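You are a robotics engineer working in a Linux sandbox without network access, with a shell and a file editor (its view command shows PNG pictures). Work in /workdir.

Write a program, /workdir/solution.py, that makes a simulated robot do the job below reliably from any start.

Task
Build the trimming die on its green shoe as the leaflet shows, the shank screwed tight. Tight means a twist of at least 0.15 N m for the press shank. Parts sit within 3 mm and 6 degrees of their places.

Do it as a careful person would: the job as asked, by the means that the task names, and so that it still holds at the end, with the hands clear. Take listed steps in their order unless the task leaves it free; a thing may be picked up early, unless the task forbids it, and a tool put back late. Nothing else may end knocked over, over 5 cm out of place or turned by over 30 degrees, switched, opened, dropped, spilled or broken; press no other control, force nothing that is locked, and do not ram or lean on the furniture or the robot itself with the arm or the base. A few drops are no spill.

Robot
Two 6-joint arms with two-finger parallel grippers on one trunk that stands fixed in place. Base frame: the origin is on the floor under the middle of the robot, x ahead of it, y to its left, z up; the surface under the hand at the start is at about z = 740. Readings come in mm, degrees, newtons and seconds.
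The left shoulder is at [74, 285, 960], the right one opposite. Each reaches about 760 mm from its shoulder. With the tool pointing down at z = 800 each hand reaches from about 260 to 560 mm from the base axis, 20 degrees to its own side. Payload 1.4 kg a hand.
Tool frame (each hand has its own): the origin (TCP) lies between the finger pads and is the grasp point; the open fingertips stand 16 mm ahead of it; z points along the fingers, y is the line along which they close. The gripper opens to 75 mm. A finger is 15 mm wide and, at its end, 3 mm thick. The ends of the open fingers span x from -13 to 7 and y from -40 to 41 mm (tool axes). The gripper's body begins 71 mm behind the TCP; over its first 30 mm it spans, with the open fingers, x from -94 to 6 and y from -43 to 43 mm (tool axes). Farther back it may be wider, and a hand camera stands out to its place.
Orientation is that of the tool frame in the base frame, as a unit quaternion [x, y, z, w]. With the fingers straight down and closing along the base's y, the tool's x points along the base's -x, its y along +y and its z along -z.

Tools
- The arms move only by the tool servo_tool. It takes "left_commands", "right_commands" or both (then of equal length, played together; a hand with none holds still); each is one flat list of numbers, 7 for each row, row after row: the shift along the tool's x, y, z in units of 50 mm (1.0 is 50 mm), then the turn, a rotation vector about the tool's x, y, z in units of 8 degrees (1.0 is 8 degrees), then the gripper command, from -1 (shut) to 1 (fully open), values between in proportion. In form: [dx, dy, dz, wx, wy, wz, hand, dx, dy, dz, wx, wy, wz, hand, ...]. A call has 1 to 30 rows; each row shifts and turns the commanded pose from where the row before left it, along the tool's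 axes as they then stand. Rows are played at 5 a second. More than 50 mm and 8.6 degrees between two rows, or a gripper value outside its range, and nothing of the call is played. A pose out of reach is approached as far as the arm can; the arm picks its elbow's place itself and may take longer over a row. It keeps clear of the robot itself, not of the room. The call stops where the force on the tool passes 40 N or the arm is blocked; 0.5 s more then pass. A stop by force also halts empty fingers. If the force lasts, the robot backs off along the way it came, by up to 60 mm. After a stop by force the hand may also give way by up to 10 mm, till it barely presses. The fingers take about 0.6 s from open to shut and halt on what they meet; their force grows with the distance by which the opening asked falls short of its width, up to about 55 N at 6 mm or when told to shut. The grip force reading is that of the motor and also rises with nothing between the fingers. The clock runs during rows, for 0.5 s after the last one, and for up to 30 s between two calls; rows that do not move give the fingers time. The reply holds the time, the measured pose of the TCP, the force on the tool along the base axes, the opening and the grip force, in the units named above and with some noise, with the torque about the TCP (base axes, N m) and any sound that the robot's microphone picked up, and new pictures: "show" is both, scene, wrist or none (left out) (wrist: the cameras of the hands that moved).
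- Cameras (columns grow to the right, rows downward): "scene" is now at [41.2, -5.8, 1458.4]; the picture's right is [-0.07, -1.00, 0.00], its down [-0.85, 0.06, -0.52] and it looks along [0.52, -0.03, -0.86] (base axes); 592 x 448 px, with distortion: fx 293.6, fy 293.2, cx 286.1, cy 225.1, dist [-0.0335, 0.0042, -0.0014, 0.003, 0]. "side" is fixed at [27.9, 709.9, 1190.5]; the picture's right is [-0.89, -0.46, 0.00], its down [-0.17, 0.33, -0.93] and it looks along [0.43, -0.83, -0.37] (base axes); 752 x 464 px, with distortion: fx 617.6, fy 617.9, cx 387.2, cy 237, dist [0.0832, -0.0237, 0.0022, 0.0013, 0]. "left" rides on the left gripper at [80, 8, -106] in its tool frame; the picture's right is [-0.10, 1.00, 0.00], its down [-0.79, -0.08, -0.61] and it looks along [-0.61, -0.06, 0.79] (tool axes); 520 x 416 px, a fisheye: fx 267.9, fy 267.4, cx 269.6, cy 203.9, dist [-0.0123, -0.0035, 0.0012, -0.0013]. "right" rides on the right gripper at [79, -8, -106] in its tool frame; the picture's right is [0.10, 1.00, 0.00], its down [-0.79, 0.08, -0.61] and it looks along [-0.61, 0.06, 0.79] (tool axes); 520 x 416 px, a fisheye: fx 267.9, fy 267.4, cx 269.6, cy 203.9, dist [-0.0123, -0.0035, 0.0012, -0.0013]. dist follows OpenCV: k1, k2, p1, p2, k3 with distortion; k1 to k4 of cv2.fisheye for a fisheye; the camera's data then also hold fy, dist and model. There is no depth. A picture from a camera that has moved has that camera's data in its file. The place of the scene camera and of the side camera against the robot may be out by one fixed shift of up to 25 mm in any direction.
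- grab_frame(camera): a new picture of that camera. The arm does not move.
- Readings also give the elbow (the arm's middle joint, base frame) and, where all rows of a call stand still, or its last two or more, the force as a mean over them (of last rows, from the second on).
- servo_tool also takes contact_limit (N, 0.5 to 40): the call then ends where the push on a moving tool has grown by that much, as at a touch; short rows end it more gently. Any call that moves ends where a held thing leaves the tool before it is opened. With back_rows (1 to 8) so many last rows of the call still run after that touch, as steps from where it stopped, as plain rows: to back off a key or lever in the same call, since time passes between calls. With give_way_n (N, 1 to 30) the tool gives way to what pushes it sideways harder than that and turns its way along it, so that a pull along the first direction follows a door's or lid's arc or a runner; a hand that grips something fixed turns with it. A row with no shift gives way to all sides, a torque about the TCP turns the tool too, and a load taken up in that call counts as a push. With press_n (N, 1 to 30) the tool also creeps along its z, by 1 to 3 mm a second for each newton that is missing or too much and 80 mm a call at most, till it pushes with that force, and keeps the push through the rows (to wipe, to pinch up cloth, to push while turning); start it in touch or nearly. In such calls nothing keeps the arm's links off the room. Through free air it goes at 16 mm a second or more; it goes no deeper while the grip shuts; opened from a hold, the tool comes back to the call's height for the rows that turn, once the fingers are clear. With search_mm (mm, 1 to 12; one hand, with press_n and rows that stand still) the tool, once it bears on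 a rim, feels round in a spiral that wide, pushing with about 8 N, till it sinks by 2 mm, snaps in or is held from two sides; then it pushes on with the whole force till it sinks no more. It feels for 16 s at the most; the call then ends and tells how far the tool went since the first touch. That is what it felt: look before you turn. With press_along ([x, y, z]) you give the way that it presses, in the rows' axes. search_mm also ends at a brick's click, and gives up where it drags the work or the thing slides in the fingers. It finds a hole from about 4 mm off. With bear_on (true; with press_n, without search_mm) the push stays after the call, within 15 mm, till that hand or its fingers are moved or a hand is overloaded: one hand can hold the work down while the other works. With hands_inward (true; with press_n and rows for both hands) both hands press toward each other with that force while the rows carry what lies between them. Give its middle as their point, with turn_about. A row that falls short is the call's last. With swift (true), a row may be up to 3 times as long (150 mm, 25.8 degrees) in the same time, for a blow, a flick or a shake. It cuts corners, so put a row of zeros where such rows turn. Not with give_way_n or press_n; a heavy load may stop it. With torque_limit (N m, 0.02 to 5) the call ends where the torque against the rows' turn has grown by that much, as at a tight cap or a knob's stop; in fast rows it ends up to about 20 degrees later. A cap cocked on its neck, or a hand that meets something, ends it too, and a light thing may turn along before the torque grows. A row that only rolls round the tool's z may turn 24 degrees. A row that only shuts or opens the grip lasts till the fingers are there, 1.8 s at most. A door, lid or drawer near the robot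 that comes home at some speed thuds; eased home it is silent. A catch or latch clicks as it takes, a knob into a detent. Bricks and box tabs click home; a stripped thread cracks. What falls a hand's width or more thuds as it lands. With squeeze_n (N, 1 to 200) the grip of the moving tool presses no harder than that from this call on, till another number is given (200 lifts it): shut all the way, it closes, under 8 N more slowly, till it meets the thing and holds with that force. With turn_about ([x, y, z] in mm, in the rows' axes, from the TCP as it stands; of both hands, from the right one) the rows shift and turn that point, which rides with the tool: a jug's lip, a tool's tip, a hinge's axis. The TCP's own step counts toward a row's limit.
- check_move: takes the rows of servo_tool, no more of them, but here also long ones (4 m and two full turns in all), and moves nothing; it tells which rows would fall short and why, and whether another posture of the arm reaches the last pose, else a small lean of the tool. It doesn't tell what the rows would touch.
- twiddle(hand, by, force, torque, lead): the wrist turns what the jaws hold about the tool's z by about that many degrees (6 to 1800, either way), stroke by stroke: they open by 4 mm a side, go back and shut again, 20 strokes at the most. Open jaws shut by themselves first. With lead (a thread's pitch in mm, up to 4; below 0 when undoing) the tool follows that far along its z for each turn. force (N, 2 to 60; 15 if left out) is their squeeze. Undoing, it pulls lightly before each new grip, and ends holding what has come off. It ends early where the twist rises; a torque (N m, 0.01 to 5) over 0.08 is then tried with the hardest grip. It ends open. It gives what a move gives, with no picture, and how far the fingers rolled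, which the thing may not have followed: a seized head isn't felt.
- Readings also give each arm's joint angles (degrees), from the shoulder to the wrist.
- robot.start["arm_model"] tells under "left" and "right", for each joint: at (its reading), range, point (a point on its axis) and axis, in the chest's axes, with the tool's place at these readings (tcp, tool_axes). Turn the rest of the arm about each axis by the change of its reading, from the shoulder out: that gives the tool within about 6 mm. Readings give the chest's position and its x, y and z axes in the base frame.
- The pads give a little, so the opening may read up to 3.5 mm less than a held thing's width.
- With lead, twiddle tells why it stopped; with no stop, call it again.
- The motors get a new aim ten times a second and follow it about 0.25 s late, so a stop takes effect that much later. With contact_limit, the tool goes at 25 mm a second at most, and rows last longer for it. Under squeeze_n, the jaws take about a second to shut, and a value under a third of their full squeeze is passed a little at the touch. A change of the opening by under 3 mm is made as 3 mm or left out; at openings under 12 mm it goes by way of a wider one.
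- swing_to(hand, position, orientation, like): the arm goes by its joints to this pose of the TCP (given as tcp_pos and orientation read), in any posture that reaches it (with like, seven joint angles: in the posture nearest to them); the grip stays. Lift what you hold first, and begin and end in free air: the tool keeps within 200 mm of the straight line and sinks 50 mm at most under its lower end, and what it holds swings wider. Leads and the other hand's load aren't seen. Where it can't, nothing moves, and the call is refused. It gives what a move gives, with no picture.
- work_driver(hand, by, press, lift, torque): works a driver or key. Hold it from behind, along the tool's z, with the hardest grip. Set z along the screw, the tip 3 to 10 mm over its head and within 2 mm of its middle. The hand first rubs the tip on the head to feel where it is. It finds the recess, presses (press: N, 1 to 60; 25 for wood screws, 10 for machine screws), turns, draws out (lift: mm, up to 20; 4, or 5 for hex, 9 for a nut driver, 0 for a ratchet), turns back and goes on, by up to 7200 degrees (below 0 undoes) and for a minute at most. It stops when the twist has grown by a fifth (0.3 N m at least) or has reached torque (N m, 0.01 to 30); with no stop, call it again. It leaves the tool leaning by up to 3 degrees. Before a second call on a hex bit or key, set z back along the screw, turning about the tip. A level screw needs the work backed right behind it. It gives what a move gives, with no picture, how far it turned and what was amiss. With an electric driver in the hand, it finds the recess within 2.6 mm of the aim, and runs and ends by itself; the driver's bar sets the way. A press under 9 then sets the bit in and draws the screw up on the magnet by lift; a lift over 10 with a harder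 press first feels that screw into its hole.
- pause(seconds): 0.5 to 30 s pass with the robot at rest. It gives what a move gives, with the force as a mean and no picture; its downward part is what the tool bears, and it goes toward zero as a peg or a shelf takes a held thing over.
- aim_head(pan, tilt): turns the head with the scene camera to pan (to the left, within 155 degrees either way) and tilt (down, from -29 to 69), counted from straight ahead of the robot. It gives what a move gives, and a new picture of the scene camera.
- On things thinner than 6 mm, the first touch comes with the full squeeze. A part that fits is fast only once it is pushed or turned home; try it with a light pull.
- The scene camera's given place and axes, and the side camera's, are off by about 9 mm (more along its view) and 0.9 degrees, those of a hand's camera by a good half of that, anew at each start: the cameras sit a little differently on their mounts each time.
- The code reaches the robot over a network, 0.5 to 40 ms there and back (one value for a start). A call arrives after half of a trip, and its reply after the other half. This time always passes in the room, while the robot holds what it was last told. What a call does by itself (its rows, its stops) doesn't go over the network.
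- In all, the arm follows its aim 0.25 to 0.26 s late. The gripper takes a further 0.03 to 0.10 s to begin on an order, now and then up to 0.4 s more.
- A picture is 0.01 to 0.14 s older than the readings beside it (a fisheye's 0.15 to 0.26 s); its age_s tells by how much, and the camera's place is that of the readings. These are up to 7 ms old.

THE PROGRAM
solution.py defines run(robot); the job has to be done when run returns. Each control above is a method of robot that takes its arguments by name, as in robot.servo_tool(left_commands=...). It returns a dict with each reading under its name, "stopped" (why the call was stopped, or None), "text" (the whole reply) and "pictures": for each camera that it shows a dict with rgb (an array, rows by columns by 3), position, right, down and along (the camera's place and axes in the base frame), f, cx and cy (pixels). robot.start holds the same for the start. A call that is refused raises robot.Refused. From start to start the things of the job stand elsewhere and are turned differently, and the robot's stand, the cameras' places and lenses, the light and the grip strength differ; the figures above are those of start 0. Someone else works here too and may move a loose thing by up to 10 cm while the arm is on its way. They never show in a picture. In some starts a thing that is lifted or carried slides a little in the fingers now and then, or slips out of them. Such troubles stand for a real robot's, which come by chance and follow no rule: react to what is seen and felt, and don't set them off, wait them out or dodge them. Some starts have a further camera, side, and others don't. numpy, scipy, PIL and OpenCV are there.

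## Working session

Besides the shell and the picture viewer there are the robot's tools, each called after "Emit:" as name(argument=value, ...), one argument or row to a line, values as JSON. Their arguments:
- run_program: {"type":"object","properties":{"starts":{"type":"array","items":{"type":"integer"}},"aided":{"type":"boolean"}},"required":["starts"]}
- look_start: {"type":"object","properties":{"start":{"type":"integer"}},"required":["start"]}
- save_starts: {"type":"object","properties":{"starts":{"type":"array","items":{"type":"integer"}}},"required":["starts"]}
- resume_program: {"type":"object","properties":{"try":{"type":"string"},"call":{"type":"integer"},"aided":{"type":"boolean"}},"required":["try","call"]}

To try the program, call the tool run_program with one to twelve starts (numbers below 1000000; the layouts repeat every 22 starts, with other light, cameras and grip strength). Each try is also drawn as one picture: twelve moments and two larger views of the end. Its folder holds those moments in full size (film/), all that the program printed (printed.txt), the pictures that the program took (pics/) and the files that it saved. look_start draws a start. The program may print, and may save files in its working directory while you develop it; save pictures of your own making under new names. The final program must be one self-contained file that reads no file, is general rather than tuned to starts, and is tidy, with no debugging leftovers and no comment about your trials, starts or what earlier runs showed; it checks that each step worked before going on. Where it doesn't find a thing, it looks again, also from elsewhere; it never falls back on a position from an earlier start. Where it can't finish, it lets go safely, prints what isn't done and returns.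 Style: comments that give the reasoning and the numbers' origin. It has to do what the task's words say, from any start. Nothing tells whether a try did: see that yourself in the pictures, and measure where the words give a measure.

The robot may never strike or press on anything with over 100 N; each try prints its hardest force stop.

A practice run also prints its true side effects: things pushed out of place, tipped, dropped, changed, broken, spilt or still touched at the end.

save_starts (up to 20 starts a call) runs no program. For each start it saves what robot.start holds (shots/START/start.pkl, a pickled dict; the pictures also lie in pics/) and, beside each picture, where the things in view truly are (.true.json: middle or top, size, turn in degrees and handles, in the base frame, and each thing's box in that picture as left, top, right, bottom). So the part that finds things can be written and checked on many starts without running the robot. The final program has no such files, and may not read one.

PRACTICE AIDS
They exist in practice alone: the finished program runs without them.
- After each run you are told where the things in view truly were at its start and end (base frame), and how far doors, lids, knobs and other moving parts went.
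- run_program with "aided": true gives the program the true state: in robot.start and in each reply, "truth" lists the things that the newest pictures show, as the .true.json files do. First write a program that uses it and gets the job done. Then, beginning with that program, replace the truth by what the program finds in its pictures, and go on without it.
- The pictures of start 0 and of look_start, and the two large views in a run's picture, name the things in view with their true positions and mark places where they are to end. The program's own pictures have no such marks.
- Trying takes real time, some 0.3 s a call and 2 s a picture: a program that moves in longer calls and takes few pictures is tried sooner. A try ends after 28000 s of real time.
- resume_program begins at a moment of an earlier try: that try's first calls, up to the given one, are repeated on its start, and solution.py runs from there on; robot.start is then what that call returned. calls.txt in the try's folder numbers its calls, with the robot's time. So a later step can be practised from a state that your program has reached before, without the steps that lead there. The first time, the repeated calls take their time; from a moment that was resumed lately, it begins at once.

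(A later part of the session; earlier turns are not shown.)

```bash
cd /workdir && cat src/i_job.py | head -420
```

```text
# ---------------------------------------------------------------------------
# The job
# ---------------------------------------------------------------------------

NO_LOAD = (0.0, np.zeros(3))


class Missing(Trouble):
    """A part is not where it was thought to be."""

    def __init__(self, part, reason, shots=()):
        super().__init__(f"the {part.kind.name} {reason}")
        self.part, self.shots = part, shots


class Job(Bench):
    def __init__(self, robot):
        super().__init__(robot)
        self.grip, self.skew, self.tight = None, 0.0, False  # skew is the lean with which the held part was taken
        self.tried, self.failed = None, []  # the tool pose aimed at last, and those that came to nothing for this part

    # -- Choosing the next move --

    def plan(self, parts, ignored=(), away_from=None):
        """The next move for one of some like parts. If a spot is given, it only takes the part away from there."""
        kind, gone = parts[0].kind, [*ignored, *(parts if len(parts) == 1 else ())]
        goals = [(seat, self.calibration.shoe() @ seat) for seat in self.free_seats(kind)]
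        if kind is BLOCK:  # the far one goes first, since it may have to lean over the other's seat
            goals = [max(goals, key=lambda goal: goal[1][0, 3])]
        barred = NOTHING if away_from is None else [drum(100, (0, 800), None, *away_from[:2])]
        return next_move(self.arms, kind, [(part, self.solids(part, *ignored)) for part in parts],
                         resting_places(kind, self.mat, np.r_[self.things(*gone), barred]), goals,
                         self.solids(*gone), self.failed, away_from is None)

    def make_room(self, part, away_from=None, worth=np.inf):
        """A move for a neighbour, such as a pillar in the rack, without which a part's moves cost less than that."""
        near = sorted((other for other in self.parts if other.seat is None and other is not part),
                      key=lambda other: norm((other.T - part.T)[:2, 3]) - 2 * carry(other.T, other.kind.corners)[:, 2].max())[:4]
        for count, other in enumerate(near, 1):
            move = self.plan([part], near[:count], away_from)
            if move and move.cost < worth:
                return self.plan([other], away_from=part.T[:3, 3])

    def fetch_early(self):
        """A move for a part that the hand will no longer get at once the die has grown beside it."""
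        shoe, bare = self.calibration.shoe(), self.solids(*self.parts)
        for part in self.parts:
            if part.seat is None and part.kind not in (PIN, BLOCK) and norm((part.T - shoe)[:2, 3]) < 220:
                die = [placed(shoe @ seat, kind.shape.solids) for kind in KINDS[:KINDS.index(part.kind)] for seat in kind.seats]
                now, later = (best_hold(part.kind, [Stances(arm, part.kind, part.T, solids, 30, part.kind.likes) for arm in self.arms])[0]
                              for solids in (bare, np.concatenate([bare, *die])))
                if later > now + 12:
                    move = self.plan([part], away_from=part.T[:3, 3]) or self.make_room(part, part.T[:3, 3])
                    if move:
                        return move

    def choose(self, kind):
        loose = self.of_kind(kind, built=False)
        move = kind is PIN and len(self.failed) < 3 and self.fetch_early() or self.plan(loose)
        if move and len(self.failed) < 2:
            return move
        worth = move.cost - MOVE_COST if move else np.inf
        return next(filter(None, (self.make_room(part, worth=worth) for part in loose)), move)

    # -- Taking and holding a part --

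    def held_pose(self):
        return self.arm.tool() @ self.in_hand

    def bring(self, T, pace, rest=2, push=0.0, free=False):
        """Moves the held part straight to pose T, leaning on it with that many newtons."""
        most = self.arm.strength(self.arm.q)
        self.arm.load = (np.clip(self.held.kind.weight - push, -most, most), self.in_hand[:3, 3])
        self.must(self.arm.glide(T @ inv(self.in_hand), pace, rest, free=free))

    def sight(self, part, shots, cov):
        return Fit(shots, part.kind.shape, part.T, cov, self.things(part))

    def verify(self, part, complaint):
        """The pose of a loose part from close by. A poor likeness will do only after several fresh looks."""
        shots = [self.look()]
        fit = self.sight(part, shots, doubt(part.T, 3, 3, part.leaning))
        if fit.score < (0.3 if len(self.failed) < 3 else 0.2):
            raise Missing(part, complaint, shots)
        if part.kind.round:  # how far the fit has turned it about its axis means nothing
            return moved_to(turn_onto(part.T[:3, 2], fit.T[:3, 2]) @ part.T, fit.T[:3, 3])
        return fit.T

    def shut_on(self, kind, grip, squeeze=200):
        """The pads give, so the opening may read up to 3.5 mm short; on a bush they may also meet the flange."""
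        self.arm.grip = -1.0
        self.must(self.arm.play([], 5, squeeze_n=squeeze))
        return kind.widths[grip] - 4.5 < self.arm.gap < (kind.widths.max() if kind is BUSH else kind.widths[grip]) + 2.5

    def approach(self, stances, grip, part):
        """Opens the hand and brings it near a part; gives the turn after which the part looks as that grip expects."""
        self.use(stances.arm)
        self.arm.set_opening(part.kind.gaps[grip])
        self.tried = stances.tools(grip, stances.like(grip))
        self.go(self.arm.joints_for(self.tried @ shift(z=-HOVER)))
        return stances.likes[stances.like(grip)]

    def grasp(self, part, grip, tool):
        """Takes the open fingers to a tool pose and shuts them on the part."""
        arm, kind = self.arm, part.kind
        for _ in range(2):
            self.must(arm.reach(tool @ shift(z=-22), 0.5) and arm.glide(tool, 0.15, 2, free=False))
            if (inv(tool) @ arm.tool())[2, 3] > -4.5:  # or else a finger has landed on something
                break
        if not self.shut_on(kind, grip):
            self.let_go(kind.gaps[grip])
            raise Missing(part, "is not between the fingers")
        # The jaws centre and square what they close on; in their own plane it stays where it stood.
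        miss = step_of(inv(arm.tool()) @ tool) * (1, 0, 1, 0, 1, 0)
        self.held, self.in_hand, self.grip = part, step_pose(miss) @ inv(tool) @ part.T, grip

    def pick(self, move):
        part = move.part
        like = self.approach(move.source, move.grip, part)
        part.T = self.verify(part, "is not where it was") @ like
        self.grasp(part, move.grip, part.T @ part.kind.grips[move.grip])
        self.skew = move.source.leans[move.source.like(move.grip)]
        self.bring(shift(z=45) @ self.held_pose(), 0.3, 3, free=True)

    def check_hold(self):
        """Looks how the part lies between the pads. It may have slid down, and one that leant may have turned."""
        part, shot, restate = self.held, self.look(), step_in(inv(self.in_hand))
        noise, cov = (restate @ spread(mm, 0.3, mm, 0.4, degrees, 0.4) @ restate.T
                      for mm, degrees in ((1, 1.2), (0.7, 2.5 if part.leaning else 0.6)))
        cov = cov + spread(0, 0, 0, 0.6 * self.skew, 0, 0)  # a thin plate may not have been squared by the jaws
        T, fits = part.T, {}
        # A rod looks the same when it has slid along itself; that is found out by touch.
        for drop in (0,) if part.kind in (PIN, PILLAR) else (0, 4, 7, 10):
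            part.T = shift(z=-drop) @ T
            fits[drop] = self.sight(part, [shot], cov + noise)
        drop = max(fits, key=lambda drop: fits[drop].score - 0.1 * (drop > 0))
        self.note_slide(drop)
        fit = fits[drop]
        if fit.score > 0.25 and (part.leaning or drop or self.skew):
            step = kalman(cov, fit.rows, fit.values, np.eye(6) + fit.rows @ noise @ fit.rows.T)[0]
            self.in_hand = self.in_hand @ step_pose(step)

    def note_slide(self, drop):
        self.in_hand = inv(self.arm.tool()) @ shift(z=-drop) @ self.held_pose()

    def let_go(self, gap):
        if self.held:
            self.held.T, self.held = self.held_pose(), None
        self.arm.set_opening(gap)
        self.arm.load = NO_LOAD
        self.arm.glide(self.arm.tool(), 0.2, 4, free=False)
        self.arm.glide(self.arm.tool() @ shift(z=-HOVER), 0.4, 3)

    def set_down(self, target):
        part, goal = self.held, target.poses[target.like(self.grip)]
        self.tried = goal @ inv(self.in_hand)
        self.go(self.arm.stretch_to(shift(z=25) @ self.tried))
        self.check_hold()
        self.bring(shift(z=6) @ goal, 0.25, 1)
        self.bring(shift(z=-1) @ goal, 0.1)
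        self.bring(shift(z=-1) @ goal, 0.1, push=2)
        self.let_go(part.kind.gaps[self.grip])
        rest = target.T @ target.spins[target.like(self.grip)]
        part.T, part.leaning = moved_to(rest, np.r_[part.T[:2, 3], rest[2, 3]]), 0.05 < abs(rest[2, 2]) < 0.5
        part.T = self.verify(part, "did not stay where it was set down")

    # -- Building a part in --

    def rub(self, T):
        """Swirls and twists a flat part on its guides, which have to meet its holes all at once."""
        t = np.linspace(0, 2 * np.pi, 25)
        poses = shift(1.8 * np.sin(t), 1.5 * np.sin(2 * t)) @ T @ rz(1.5 * np.sin(3 * t))
        self.must(self.arm.follow(self.arm.stretch_to(poses @ inv(self.in_hand)), 0.12, 2, free=False))

    def seek(self, goal, pecks=14):
        """Sets the part down lightly, each time where its guide is now likeliest to be, until it sinks in.

        It gives the part's shift from where the guide was thought to be.
        """
        kind = self.held.kind
        off = lambda: (self.held_pose() - goal)[:3, 3]
        grid = np.stack(np.meshgrid(*[np.arange(-8, 8.1, 0.5)] * 2), -1).reshape(-1, 2)
        chance = (1 + norm(grid) ** 2 / 5) ** -2
        caught = lambda at: 1 / (1 + (norm(grid - at[..., None, :]) / 1.8) ** 4)
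        drift = np.zeros(2)
        for count in range(pecks):
            aim, low = grid[(caught(grid) @ chance).argmax()], off()[2]
            at = lambda z: shift(*aim - drift, kind.lead + z) @ goal
            self.bring(at(8), 0.25, 1, free=not count)
            if count and off()[2] < low + 3:
                self.bring(at(12), 0.25, 2)
                if off()[2] < low + 3.5:  # it is caught and will not come up
                    return landed / 2
            # A command far below the surface would make the part skid; a push that is fed forward does not.
            self.bring(at(-1), 0.1, 1)
            landed = off()[:2]
            for step, push in enumerate((3.0, 10.0, 16.0) if kind.round else (3.0, 3.0)):
                before = off()[2]
                if step and not kind.round:
                    self.rub(at(-2))
                else:
                    self.bring(at(-2), 0.1, push=push)
                if off()[2] < kind.lead - 4.5:
                    return off()[:2] / 4 + landed / 4
                if step and before - off()[2] < 0.7:
                    break
            if off()[2] > kind.lead + 4.5:  # it lands early, so it hangs lower than was thought
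                self.note_slide(off()[2] - kind.lead - 2)
            chance *= 1 - 0.9 * caught((landed + off()[:2]) / 2)
            drift += 0.6 * (landed - aim)
        raise Trouble(f"the {kind.name} did not go in")

    def lower(self, goal, least):
        """Takes the part down to its seat, pushing harder wherever it sticks, and lets go of it there.

        A tight part is moved by force alone, since a command far below it would also bend it sideways.
        """
        part, kind = self.held, self.held.kind
        off = lambda: (self.held_pose() - goal)[:3, 3]
        push, stride = (max(kind.weight - self.arm.load[0], 8), 3) if kind.tight else (1.0, 22)
        left, aside = off()[2], np.zeros(2)
        while True:
            self.bring(shift(*aside, max(left - stride, min(left - 1, -1))) @ goal, 0.2, push=push)
            before, left = left, off()[2]
            aside = np.clip(aside - 0.5 * off()[:2], -4, 4)
            if before - left < 1:
                if push >= (kind.push if left > 1 else least):
                    break
                push, stride = min(push + 3, kind.push), 3
        self.bring(shift(z=max(left, 0)) @ goal, 0.1, push=1)
        if off()[2] > max(kind.lead - 6, 10):
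            raise Trouble(f"the {kind.name} is stuck at the mouth of its guide")
        self.let_go(kind.gaps[self.grip])

    def leant(self, T):
        """Pose T for the held part, with no more lean than the arm needs to get it there."""
        kind, arm = self.held.kind, self.arm
        leans = np.arange(kind.leans.min(), kind.leans.max() + 0.1, 0.5)
        room = np.min([arm.room(arm.joints_for(shift(z=height) @ T @ rx(leans) @ inv(self.in_hand)), kind.weight)
                       for height in (2, kind.lead + 8)], 0)
        return T @ rx(leans[np.argmin((leans / 2) ** 2 + 6 / np.maximum(room, 0.1))])

    def build_in(self, target):
        part, kind = self.held, self.held.kind
        goal = lambda: self.leant(self.calibration.shoe() @ target.seat @ target.spins[target.like(self.grip)])
        self.tried = goal() @ inv(self.in_hand)
        self.go(raised(self.arm, shift(z=kind.lead + 8) @ self.tried, 14))
        self.check_hold()
        self.lower(shift(*self.seek(goal())) @ goal(), 0.6 * kind.push)
        part.seat, part.pushes = target.seat, 0
        self.check_seat(part)

    def take_again(self, part, offset, higher=0.0):
        """Grips a built-in part that is off its seat by that pose; gives the pose that it should have."""
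        kind, seat = part.kind, lambda: self.calibration.shoe() @ part.seat
        T = shift(z=higher) @ seat() @ offset
        options = [Stances(arm, kind, T, self.solids(part), 5, kind.spins, kind.leans) for arm in self.arms]
        for stances in options:
            stances.shun(self.failed)
            stances.prefer_strength()
        _, grip, stances = best_hold(kind, options)
        if stances is None:
            raise Trouble(f"the {kind.name} cannot be taken again")
        spin = self.approach(stances, grip, part)
        self.look()
        part.T = seat() @ offset @ spin
        self.grasp(part, grip, shift(z=higher) @ part.T @ kind.grips[grip])
        return seat() @ spin

    def push_home(self, part):
        """Takes a part that stands proud again, a little higher up, and pushes it with the whole force."""
        part.pushes += 1
        goal = self.take_again(part, shift(z=part.proud), 2.0 * part.kind.tight)
        seat, part.seat = part.seat, None
        if part.pushes > 2:
            raise Trouble(f"the {part.kind.name} does not go home and has to come out again")
        self.lower(goal, part.kind.push)
        part.seat = seat
        self.check_seat(part)

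    def set_square(self, part):
        """Tightening twists the punch and its plate as far as their play allows; this turns one of them back."""
        level, bias = np.array([1, 1, 0, 0, 0, 1]), np.zeros(6)
        for count in range(4):
            shots = self.circle(part.T[:3, 3], 2, (190, 280))
            fit = self.sight(part, shots, spread(1.5, 1.5, 0.7, 0.5, 0.5, 3))
            miss = step_of(inv(part.T) @ fit.T) * level
            ends = norm(carry(step_pose(miss), part.kind.corners) - part.kind.corners).max()
            if fit.score < 0.2 or ends < 1.8 or count == 3:
                return
            bias -= 0.7 * miss * (count > 0)  # what is left after a try is an error of the hand's pose
            goal = self.take_again(part, step_pose(miss))
            spin, seat, part.seat = inv(self.calibration.shoe() @ part.seat) @ goal, part.seat, None
            goal, lead = goal @ inv(spin) @ step_pose(bias) @ spin, np.zeros(6)
            try:
                for _ in range(4):
                    self.bring(goal @ step_pose(lead), 0.1, push=part.kind.weight)
                    lead -= 0.8 * step_of(inv(goal) @ self.held_pose()) * level
                self.let_go(part.kind.gaps[self.grip])
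            finally:
                part.seat = seat
                self.update_poses()

    def find_on_guide(self, part, seat, shots):
        """How well the shots show a part on the way down to a seat, and how far above the seat."""
        fits, play = [], 0.6 + seat[2, 3] / 80  # the pillars rock by a degree or two
        for height in np.arange(0.5 + min(part.proud, 0), part.kind.lead, 3.5):
            part.T = self.calibration.shoe() @ seat @ shift(z=height)
            fit = self.sight(part, shots, spread(play, play, 1.5, 1, 1, 1))
            fits.append((fit.score - 0.08 * (height > 5), (inv(self.calibration.shoe() @ seat) @ fit.T)[2, 3]))
            if height > 3 and max(fits)[0] > 0.45:
                break
        return max(fits)

    def check_seat(self, part):
        score, proud = self.find_on_guide(part, part.seat, [self.look()] + self.side_view(part))
        part.proud = max(proud, 0)
        self.update_poses()
        if score < 0.2:
            raise Missing(part, "is not on its seat")

    def tighten(self, shank):
        """Screws the shank down in strokes of the wrist, until the fingers slip on it under enough twist."""
        options = [Stances(arm, SHANK, shank.T, self.solids(shank), 10, SHANK.spins) for arm in self.arms]
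        for stances in options:
            stances.shun(self.failed)
            stances.prefer_long_strokes()
        stances = min(options, key=lambda stances: (stances.best + SHANK.costs).min())
        arm, grip = stances.arm, (stances.best + SHANK.costs).argmin()
        first, span = 15 * stances.like(grip), stances.strokes[grip, stances.like(grip)]
        tools = lambda: shank.T @ rz(np.linspace(first, first - span, 12)) @ SHANK.grips[grip]
        twist = lambda: arm.reply[f"{arm.name}_torque"][2]
        self.approach(stances, grip, shank)
        self.look()
        self.must(arm.reach(tools()[0] @ shift(z=-25), 0.5) and arm.glide(tools()[0], 0.2, 2))
        self.must(arm.follow(arm.joints_for(tools()), 0.8, 2))
        friction, tight = twist(), 0  # what the wrist reads after a stroke through the air
        for stroke in range(round(2400 / span)):
            self.must(arm.follow(arm.joints_for(tools()[::-1]), 1.0, 2))
            if not self.shut_on(SHANK, grip, 38 if stroke * span < 1600 else 200):
                self.let_go(SHANK.gaps[grip])
                raise Missing(shank, "is not between the fingers")
            arm.load = (-2.0, np.zeros(3))
            self.must(arm.follow(arm.joints_for(tools()), 0.8, 2, free=False))
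            tight = tight + 1 if twist() - friction > 0.2 else 0
            self.stroke = (stroke, span, friction, twist())
            shank.proud = max(shank.proud - span / 220, -5)  # it sinks 5 mm in three turns
            self.update_poses()
            arm.load = NO_LOAD
            arm.set_opening(SHANK.gaps[grip])
            self.must(arm.glide(arm.tool(), 0.2, 3, free=False))
            if tight == 2:
                break
        self.let_go(SHANK.gaps[grip])
        if tight < 2:
            raise Trouble("the shank does not get tight")
        self.tight = True

    # -- The whole job --

    def holds(self):
        return self.held is not None and self.arm.gap > self.held.kind.widths[self.grip] - 5

    def step(self, kind):
        if not self.of_kind(kind, built=False) and not self.search(kind):
            raise Trouble(f"no {kind.name} is to be seen")
        move = self.choose(kind)
        if move is None:
            raise Missing(self.of_kind(kind, built=False)[0], "is out of reach")
        self.pick(move)
        (self.set_down if move.target.seat is None else self.build_in)(move.target)

    def put_aside(self):
        """Frees the hand of a part that did not go in, so that it can be taken afresh."""
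        kind, T = self.held.kind, self.held_pose()
        seats = [self.calibration.shoe() @ seat for seat in kind.seats]
        free = max([T[2, 3] + 5] + [seat[2, 3] + kind.lead + 15 for seat in seats if norm((seat - T)[:2, 3]) < 15])
        for pull in (0, 8, 16, 22, 28):
            if self.held_pose()[2, 3] < free - 8:
                self.bring(moved_to(T, np.r_[T[:2, 3], free]), 0.25, 3, push=-pull)
        self.bring(moved_to(T, np.r_[T[:2, 3], free]), 0.25, 3, free=True)
        targets = [Stances(self.arm, kind, T, self.solids(self.held), 30, kind.likes)
                   for T in resting_places(kind, self.mat, self.things(self.held))]
        for target in targets:
            target.shun(self.failed)
            target.check(np.array([self.grip]))
        self.set_down(min(targets, key=lambda target: target.best[self.grip]))

    def find_again(self, part, near_shoe, close_ups=()):
        """A part that was lost over its guide may have fallen down to its seat; otherwise it lies somewhere about."""
        kind, spot, part.seat = part.kind, part.T[:3, 3], None
        self.parts.remove(part)
        if near_shoe:
            shots = self.circle(self.calibration.shoe()[:3, 3] + 30 * UP, 3)
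            for seat in self.free_seats(kind):
                score, proud = self.find_on_guide(part, seat, shots)
                if score > 0.35:
                    part.seat, part.proud = seat, max(proud, 0)
                    self.parts.append(part)
                    return self.update_poses()
        self.search(kind, spot, close_ups)

    def recover(self, trouble):
        lost = self.held or trouble.part
        if self.holds():  # it may have been taken for lying another way round, so it gets a fresh look
            self.put_aside()
            return self.find_again(lost, False)
        if self.held:
            self.let_go(self.held.kind.gaps[self.grip])
        elif isinstance(trouble, Stopped):
            self.let_go(min(self.arm.gap + 6, WIDE_OPEN))
        if lost:
            self.find_again(lost, norm((lost.T - self.calibration.shoe())[:2, 3]) < 100, trouble.shots)

    def build(self):
        """Goes on for as long as every few troubles are followed by some progress."""
        trouble, troubles, most = None, 0, 0
        while not self.tight:
            kind = next((kind for kind in KINDS if self.free_seats(kind)), None)
            built = [part for part in self.parts if part.seat is not None]
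```

```bash
cd /workdir && sed -n 420,500p src/i_job.py; cat src/c_arm.py
```

```text
            built = [part for part in self.parts if part.seat is not None]
            proud = [part for part in built if part.proud > (1.5 + 0.6 * part.pushes if part.kind.tight else 2.7)]
            if len(built) > most:
                troubles, most, self.failed = 0, len(built), []
            try:
                if trouble:
                    self.recover(trouble)
                elif proud:
                    self.push_home(proud[0])
                elif kind:
                    self.step(kind)
                else:
                    self.tighten(self.of_kind(SHANK, built=True)[0])
                trouble = None
            except Trouble as new:
                trouble, troubles = new, troubles + 1
                if self.tried is not None:
                    self.failed.append(self.tried)
                if troubles > 8:
                    raise

    def finish(self):
        """The die is complete by now, so a trouble here is no reason to take anything out again."""
        for part in self.of_kind(PLATE, built=True) + self.of_kind(PUNCH, built=True):
            for _ in range(2):
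                try:
                    self.set_square(part)
                    break
                except Trouble:
                    self.failed.append(self.tried)
                    self.let_go(min(self.arm.gap + 2 * JAW_ROOM, WIDE_OPEN))
            else:
                print(f"The {part.kind.name} may still be twisted.")

    def withdraw(self):
        """Sets down what the hand still holds, and takes the arm out of the way."""
        with suppress(Trouble):
            if self.holds():
                self.put_aside()
        if self.held:
            with suppress(Trouble):  # the last resort: down onto whatever is under it
                points = carry(self.held_pose(), self.held.kind.points)
                fall = (points[:, 2] - ground(self.solids(self.held), points)).min()
                self.bring(shift(z=-max(fall, 0)) @ self.held_pose(), 0.1)
            self.let_go(self.held.kind.gaps[self.grip])
        if self.arm:
            try:
                self.go(PARK)
            except Trouble:
                self.arm.glide(shift(z=80) @ self.arm.tool(), 0.3, 2)


def run(robot):
    job = Job(robot)
    try:
        job.take_stock()
        job.build()
        job.finish()
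        print("The die is built and its shank is tight.")
    except (Trouble, robot.Refused, np.linalg.LinAlgError) as trouble:
        missing = [f"{len(job.free_seats(kind))} x {kind.name}" for kind in KINDS if job.free_seats(kind)]
        print(f"Not finished: {trouble}. Not built in: {', '.join(missing) or 'nothing'}.",
              "" if job.tight else "The shank is not tight.")
    finally:
        job.withdraw()
# ---------------------------------------------------------------------------
# The gripper, in its tool frame. The fingertips and the body are from the robot's
# description; the outline of the fingers and the camera's bracket are from pictures.
# ---------------------------------------------------------------------------

TIP, WIDE_OPEN = 16.0, 75.0
FINGER = np.array([(TIP, -5, 2.2), (-13, -27, 7.5), (-50, -77, 23.1), (-64, -98, 23.1)])  # z, -x end, thickness
FINGER_EDGE = 7.0  # its +x end, which faces the camera
HAND = np.array([box((-98, 8), (-46, 46), (-170, -58)), box((0, 102), (-22, 22), (-134, -104))])


def finger_corners(gap, side):
    return np.array([[(x, side * (gap / 2 + t), z) for x in (FINGER_EDGE, end) for t in (0, thick)]
                     for z, end, thick in FINGER])


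def finger_shape(gap):
    """The edges that the hand's camera sees against the room: outer side, inner slope and tip."""
    rows = []
    for side in (-1, 1):
        c = finger_corners(gap, side)
        for a, b in ((c[0, 1], c[1, 1]), (c[1, 1], c[2, 1]), (c[0, 2], 0.2 * c[0, 2] + 0.8 * c[1, 2])):
            rows.append(edge_rows(np.linspace(a, b, 14)[2:-2], unit(b - a), (1, 0, 0), (0, side, 0), SHARP))
        tip = np.linspace(c[0, 0], c[0, 1], 6)[1:-1] - 2.1 * UP  # its corner is rounded off
        rows.append(edge_rows(tip, (0, 1, 0), (1, 0, 0), (0, 0, 1), SHARP))
    return Shape(rows, [])


def camera_mount(side):
    """The hand camera's nominal pose in the tool frame, as the pictures' data give it."""
    return shift(79.5, 7.4 * side, -106.1) @ rz(5.6 * side) @ ry(-37.76) @ rz(90)


def mask_gripper(shot, mount, gap):
    """Takes the hand's own fingers and body out of a shot, with 2 pixels to spare."""
    pieces = [c[i:i + 2].reshape(-1, 3) for c in (finger_corners(gap, -1), finger_corners(gap, 1)) for i in range(3)]
    pieces += [np.array([(x, y, z) for x in (-90, 9) for y in (y0, y0 + 25) for z in (-60, -170)])
               for y0 in range(-50, 50, 25)]
    own = np.zeros_like(shot.free)
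    for points in pieces:
        points = np.r_[points, ((points[:, None] + points) / 2).reshape(-1, 3)]
        uv = shot.lens(carry(inv(mount), points))
        cv2.fillConvexPoly(own, cv2.convexHull(np.round(uv).astype(np.int32)), 1)
    shot.free[cv2.dilate(own, np.ones((5, 5))) > 0] = 0
    rows, columns = np.indices(own.shape)
    shot.free[np.hypot(columns - shot.centre[0], rows - shot.centre[1]) > LENS_CIRCLE * shot.focus[0]] = 0


LENS_CIRCLE = 1.0  # radians from the view's middle to the black corners of a fisheye picture

# ---------------------------------------------------------------------------
# Calibration. The hand lies degrees away from where the motors read it, so one Kalman
# filter learns both arms' errors from pictures of the shoe, whose place it learns too.
# ---------------------------------------------------------------------------

# For each arm, six numbers of each kind. The means and sigmas come from fitting this model
# to pictures of the shoe from all over the bench.
ARM_ERRORS = (
    ([0] * 6, [0.9, 0.7, 0.7, 2.5, 2.5, 2.8]),                                     # joint offsets
    ([0] * 6, [0.03, 0.03, 0.04, 0.05, 0.05, 0.05]),                               # the rest, at this posture
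    ([0, 0.035, 0, 0.26, 0.2, 0], [0.001, 0.025, 0.035, 0.08, 0.07, 0.1]),         # sag, degrees a N m
    ([-0.15, -0.04, 0, 0.01, -0.04, -0.03], [0.03] * 6),                           # play, by way of travel
    ([0, 0.27, 0.17, 0.08, 0.08, 0], [0.001, 0.001, 0.001, 0.05, 0.05, 0.06]),     # play, by side of the weight
    ([0] * 6, [3, 3, 6, 0.006, 0.006, 0.006]),                                     # the camera on its mount
    ([0, 0, 3, 0, -0.009, 0], [8, 4, 3, 0.006, 0.006, 0.0001]),                    # the arm on the trunk
)
PER_ARM = 6 * len(ARM_ERRORS)
POSTURE_MEMORY = 40.0  # degrees of joint travel over which the "rest" is forgotten
SHOT_NOISE = spread(0.12, 0.12, 0.12, 0.04, 0.04, 0.04)  # of a camera's pose, from rounded readings


class Calibration:
    def __init__(self):
        means, sigmas = (np.tile(np.ravel([e[i] for e in ARM_ERRORS]), 2) for i in (0, 1))
        self.x, self.P = np.r_[means, 0.0, 0.0, 0.0], np.diag(np.r_[sigmas, 1, 1, 1] ** 2)

    @staticmethod
    def block(side, kind):
        first = (0 if side > 0 else PER_ARM) + 6 * kind
        return slice(first, first + 6)

    def error(self, side, causes):
        """True joint angles less the read ones, given what each of the first five kinds goes with."""
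        return sum(self.x[self.block(side, k)] * cause for k, cause in enumerate(causes))

    def mount(self, side):
        return camera_mount(side) @ step_pose(self.x[self.block(side, 5)])

    def stand(self, side):
        """Takes the frame in which the arm reads its pose to the room's."""
        return shift(*arm_base(side)) @ step_pose(self.x[self.block(side, 6)]) @ shift(*-arm_base(side))

    def camera(self, side, q, causes):
        return self.stand(side) @ tool_pose(side, q + self.error(side, causes)) @ self.mount(side)

    def shoe(self):
        return shift(*self.x[-3:-1], SHOE_TOP) @ rz(self.x[-1])

    def set_shoe(self, T, mm, degrees):
        self.x[-3:] = *T[:2, 3], heading(T[:3, 0])
        self.P[-3:], self.P[:, -3:] = 0, 0
        self.P[-3:, -3:] = np.diag([mm, mm, degrees]) ** 2

    def travelled(self, side, degrees):
        rest, keep = self.block(side, 1), math.exp(-degrees / POSTURE_MEMORY)
        self.x[rest] *= keep
        self.P[rest] *= keep
        self.P[:, rest] *= keep
        self.P[rest, rest] += (1 - keep ** 2) * np.diag(ARM_ERRORS[1][1]) ** 2

    def camera_slopes(self, side, q, causes):
        """The camera's step, in its own axes, for a unit of each state."""
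        G = np.zeros((6, len(self.x)))
        J = step_in(inv(self.mount(side))) @ jacobian(side, q + self.error(side, causes))
        for k, cause in enumerate(causes):
            G[:, self.block(side, k)] = J * cause
        G[:, self.block(side, 5)] = np.eye(6)
        G[:, self.block(side, 6)] = step_in(inv(self.camera(side, q, causes)) @ shift(*arm_base(side)))
        return G

    def learn(self, fit, G, noise, P):
        """Takes in a fit whose shape steps by G for a unit of each state, unless it is too strange."""
        change, P, surprise = kalman(P, fit.rows @ G, fit.values, np.eye(len(fit.rows)) + fit.rows @ noise @ fit.rows.T)
        if surprise < 40:
            self.x, self.P = self.x + change, P
        return surprise < 40

    def learn_from_shoe(self, shot, blockers=()):
        """If the shoe is in view but not where it is expected, this posture is given errors of its own."""
        to_shoe = step_in(inv(self.shoe()) @ shot.T)
        G = -to_shoe @ self.camera_slopes(*shot.taken)
        G[:2, -3:-1], G[5, -1] = self.shoe()[:2, :2].T, np.pi / 180
        noise, rest, needed = to_shoe @ SHOT_NOISE @ to_shoe.T, self.block(shot.taken[0], 1), 0.4
        for degrees in (0, 0.7):
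            P = self.P.copy()
            P[rest, rest] += degrees ** 2 * np.eye(6)
            fit = Fit([shot], SHOE, self.shoe(), G @ P @ G.T + noise, blockers)
            fit.used = fit.score > needed and fit.count > 50 and self.learn(fit, G, noise, P)
            if fit.used or fit.count <= 50:
                break
            needed = np.clip(fit.score + 0.15, 0.45, 0.6)
        shot.T = self.camera(*shot.taken)
        return fit

    def learn_from_fingers(self, arm, shot):
        mount = self.mount(arm.side)
        G = np.zeros((6, len(self.x)))
        G[:, self.block(arm.side, 5)] = -step_in(mount)
        noise = spread(0.4, 0.15, 0.4, 0.3, 0.3, 0.3)
        fit = Fit([Shot(shot.picture, np.eye(4))], finger_shape(arm.gap), inv(mount), G @ self.P @ G.T + noise)
        return fit.score > 0.5 and self.learn(fit, G, noise, self.P)


# ---------------------------------------------------------------------------
# Moving an arm
# ---------------------------------------------------------------------------

# The joints are springs with friction. These figures come from comparing commands with readings.
GIVE = np.degrees([1 / 80, 1 / 80, 1 / 80, 1 / 10, 1 / 10, 1 / 10])  # degrees for a N m
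FLEX = np.array([0, 0.04, 0.03, 0.26, 0.2, 0.2])  # and so many more in the gears, which the motors cannot read
LAG = np.array([0.27, 0.21, 0.2, 0.35, 0.45, 0.42])  # degrees by which a moving joint trails its command
LAG_BY_LOAD = np.array([0, 0.055, 0.05, 0.07, 0.07, 0])  # and so many more for each N m that it bears
STILL = np.array([0.03, 0.06, 0.06, 0.08, 0.1, 0.15])  # joint moves too small to be worth making
ROW_MM, ROW_DEGREES, ROWS_PER_CALL = 44.0, 7.6, 30  # a little under the limits of servo_tool
ROW_NEWTONS = 3.0  # a push that grows faster throws the joints through their play with a knock
MOST_LEAD = 37.0  # the robot calls an arm blocked once its tool trails the command by 40 degrees
ROW_UNITS = np.repeat([50.0, math.radians(8)], 3)


class Arm:
    def __init__(self, robot, name, calibration):
        self.robot, self.name, self.side, self.calibration = robot, name, SIDES[name], calibration
        self.q, self.grip, self.stop = None, 1.0, None
        self.load = (0.0, np.zeros(3))  # newtons that pull the tool down (a push counts below 0), and where
        self.borne = 0.0  # those of them that the command allows for so far
        self.way = np.zeros(6)  # for each joint, which way it last ran
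        self.lag = LAG.copy()
        self.doubt = np.tile(np.diag([0.3, 0.08]) ** 2, (6, 1, 1))  # covariance of each joint's aim and lag
        self.read(robot.start)
        self.aim = self.q.copy()  # the joint angles of the commanded pose, which is never reported

    def read(self, reply):
        reading = lambda key: np.array(reply[f"{self.name}_{key}"], float)
        T = pose(Rotation.from_quat(reading("orientation")).as_matrix(), reading("tcp_pos"))
        q = np.delete(reading("joint angles"), 2)
        # The pose and the joint angles are both rounded; blend them by their precision.
        J, miss = jacobian(self.side, q), step_of(inv(tool_pose(self.side, q)) @ T)
        q = q + kalman(0.04 ** 2 * np.eye(6), J, miss, spread(0.1, 0.1, 0.1, 0.07, 0.07, 0.07))[0]
        if self.q is not None:
            self.calibration.travelled(self.side, norm(q - self.q))
        self.q, self.reply = q, reply
        self.gap, self.force = float(reading("finger_gap")), reading("ft_force")

    def strain(self, q, way, newtons):
        """What the calibration's errors go with, how far a load bends the gears, and how far the command has to lead the joints."""
        extra = joint_torques(self.side, q, [(6, newtons, self.load[1])])
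        own = joint_torques(self.side, q, LINK_WEIGHTS)
        lead = way * (self.lag + LAG_BY_LOAD * abs(own + extra)) - GIVE * extra
        leaning = np.tanh((own + extra) / (1, 0.8, 0.5, 0.1, 0.06, 0.03))
        return np.array([np.ones(6), np.ones(6), own, way, leaning]), FLEX * extra, lead

    def state(self):
        causes, flex, _ = self.strain(self.q, self.way, self.borne)
        return self.side, self.q + flex, causes

    def joints(self):
        side, q, causes = self.state()
        return q + self.calibration.error(side, causes)

    def links(self, q):
        stand = self.calibration.stand(self.side)
        return [stand @ F for F in links(self.side, q)]

    def joints_for(self, T):
        return joints_for(self.side, inv(self.calibration.stand(self.side)) @ T)

    def stretch_to(self, T):
        """Like joints_for, but beyond full stretch the tool leans towards the shoulder, by up to 4 degrees."""
        q = self.joints_for(T)
        axis = unit(np.cross(UP, arm_base(self.side) - T.reshape(-1, 4, 4)[-1, :3, 3]))
        for lean in np.radians(np.arange(0.5, 4.1, 0.5)):
            leant = moved_to(step_pose(np.r_[0, 0, 0, lean * axis]) @ T, T[..., :3, 3])
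            q = np.where(q[..., 2:3] > 23, q, self.joints_for(leant))
        return q

    def room(self, q, newtons=0.0):
        """Degrees that the commands for true joint angles stay short of the stops, with and without a load."""
        aim = q - self.calibration.x[self.calibration.block(self.side, 0)]
        room = np.array(joint_room(aim))
        if newtons > 1:
            aim = aim[room > 0]
            lead = GIVE * joint_torques(self.side, aim, [(6, newtons, np.zeros(3))])
            room[room > 0] = np.minimum(room[room > 0], joint_room(aim - lead))
        return room

    def strength(self, q):
        """The hardest push straight down or up that the arm can give in a posture."""
        lead = GIVE * joint_torques(self.side, q, [(6, 1.0, TIP * UP)])
        return MOST_LEAD / norm((lead[..., None] * joint_axes(self.side, links(self.side, q))).sum(-2))

    def tool(self):
        return self.links(self.joints())[6]

    def play(self, aims, rest=0, **options):
        """Sends one row for each set of commanded joint angles, then rows that stand still."""
        poses = tool_pose(self.side, np.vstack([self.aim, *aims]))
        rows = []
        for whole in inv(poses[:-1]) @ poses[1:]:
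            step = step_of(whole)
            count = math.ceil(max(norm(step[:3]) / 49.5, math.degrees(norm(step[3:])) / 8.5, 0.1))
            parts = steps_poses(np.linspace(0, step, count + 1))
            rows += [np.r_[step_of(part) / ROW_UNITS, self.grip] for part in inv(parts[:-1]) @ parts[1:]]
        rows += [np.r_[np.zeros(6), self.grip]] * rest
        for first in range(0, len(rows), ROWS_PER_CALL):
            commands = np.ravel(rows[first:first + ROWS_PER_CALL]).tolist()
            self.read(self.robot.servo_tool(**{f"{self.name}_commands": commands}, **options))
            if self.reply["stopped"] or any("out of reach" in key for key in self.reply):
                self.stop = self.reply["stopped"] or "out of reach"
                self.read(self.robot.pause(seconds=1.0))
                self.aim, self.borne, self.doubt[:, 0, 0] = self.q.copy(), 0.0, 9  # the robot now aims near where it stands
                return False
        self.aim = np.array(aims[-1]) if len(aims) else self.aim
        return True

    def follow(self, path, pace=1.0, rest=0, free=True, **options):
        """Moves along straight lines between true joint angles, at that share of the top speed."""
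        path = np.vstack([self.joints(), *path])
        if not np.isfinite(path).all():
            self.stop = "out of reach"
            return False
        fine = np.vstack([path[:1]] + [np.linspace(a, b, 13)[1:] for a, b in zip(path, path[1:])])
        poses = tool_pose(self.side, fine)
        steps = inv(poses[:-1]) @ poses[1:]
        length = np.r_[0, np.cumsum(np.maximum(norm(steps[:, :3, 3]) / ROW_MM, np.degrees(
            Rotation.from_matrix(steps[:, :3, :3]).magnitude()) / ROW_DEGREES) + 1e-9)]
        # Short rows at both ends keep the arm from overshooting and leave room for the lag.
        count = math.ceil(max(length[-1] / pace + 1.3, abs(self.load[0] - self.borne) / ROW_NEWTONS))
        speeds = np.minimum(1, np.minimum(0.4 + 0.4 * np.arange(count), 0.3 + 0.35 * np.arange(count)[::-1]) / pace)
        marks = np.cumsum(speeds) / speeds.sum() * length[-1]
        way, turned, aims, run = self.way, path[0], [], np.zeros(6)
        for q in np.array([np.interp(marks, length, column) for column in fine.T]).T:
            turning = abs(q - turned) > STILL
            run = np.where(turning, np.where(np.sign(q - turned) == way, run, 0) + abs(q - turned), run)
            way, turned = np.where(turning, np.sign(q - turned), way), np.where(turning, q, turned)
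            self.borne += np.clip(self.load[0] - self.borne, -ROW_NEWTONS, ROW_NEWTONS)
            causes, flex, lead = self.strain(q, way, self.borne)
            aims.append(np.clip(q - self.calibration.error(self.side, causes) - flex + lead, *(JOINT_RANGE + (0.7, -0.7)).T))
        done = self.play(aims, rest, **options)
        self.way = way
        self.doubt += np.diag([0.02, 0.003]) ** 2 * (1 + norm(path[-1] - path[0]))
        if done and free and rest:
            self.learn_lead(path[-1] - self.joints(), run > 0.5)
        return done

    def learn_lead(self, miss, ran):
        """In free air a joint that has run some way ends on its mark, and any other within its lag of it."""
        for j in range(6):
            H, noise = ([1, self.way[j]], 0.2) if ran[j] else ([1, 0], 0.7)
            if abs(miss[j]) > 1.5:
                self.doubt[j, 0, 0] += miss[j] ** 2
            change, self.doubt[j], _ = kalman(self.doubt[j], np.array([H]), miss[[j]], noise ** 2)
            self.aim[j] -= change[0]
            self.lag[j] += change[1]

    def glide(self, T, pace=1.0, rest=0, **options):
        """Moves the tool along a straight line."""
        start = self.tool()
        step = step_of(inv(start) @ T)
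        count = math.ceil(norm(step[:3]) / 15 + 0.01)
        return self.follow(self.stretch_to(start @ steps_poses(np.linspace(0, step, count + 1)[1:])), pace, rest, **options)

    def reach(self, T, pace, tolerance=2.0):
        """Glides to a pose in free air, and puts right a miss across the fingers."""
        for _ in range(4):
            if not self.glide(T, pace, 2):
                return False
            if norm(carry(inv(T), self.tool()[:3, 3])[:2]) < tolerance:
                break
            miss = 0.6 * np.clip(self.joints_for(T) - self.joints(), -1, 1)
            self.aim -= miss
            self.doubt[:, 0, 0] += miss ** 2
        return True

    def set_opening(self, gap):
        """The fingers follow with the next rows."""
        self.grip = float(np.clip(2 * gap / WIDE_OPEN - 1, -1, 1))

    def shoot(self):
        picture = self.robot.grab_frame(camera=self.name)["pictures"][self.name]
        shot = Shot(picture, self.calibration.camera(*self.state()))
        shot.taken = self.state()
        mask_gripper(shot, self.calibration.mount(self.side), self.gap)
        return shot
```

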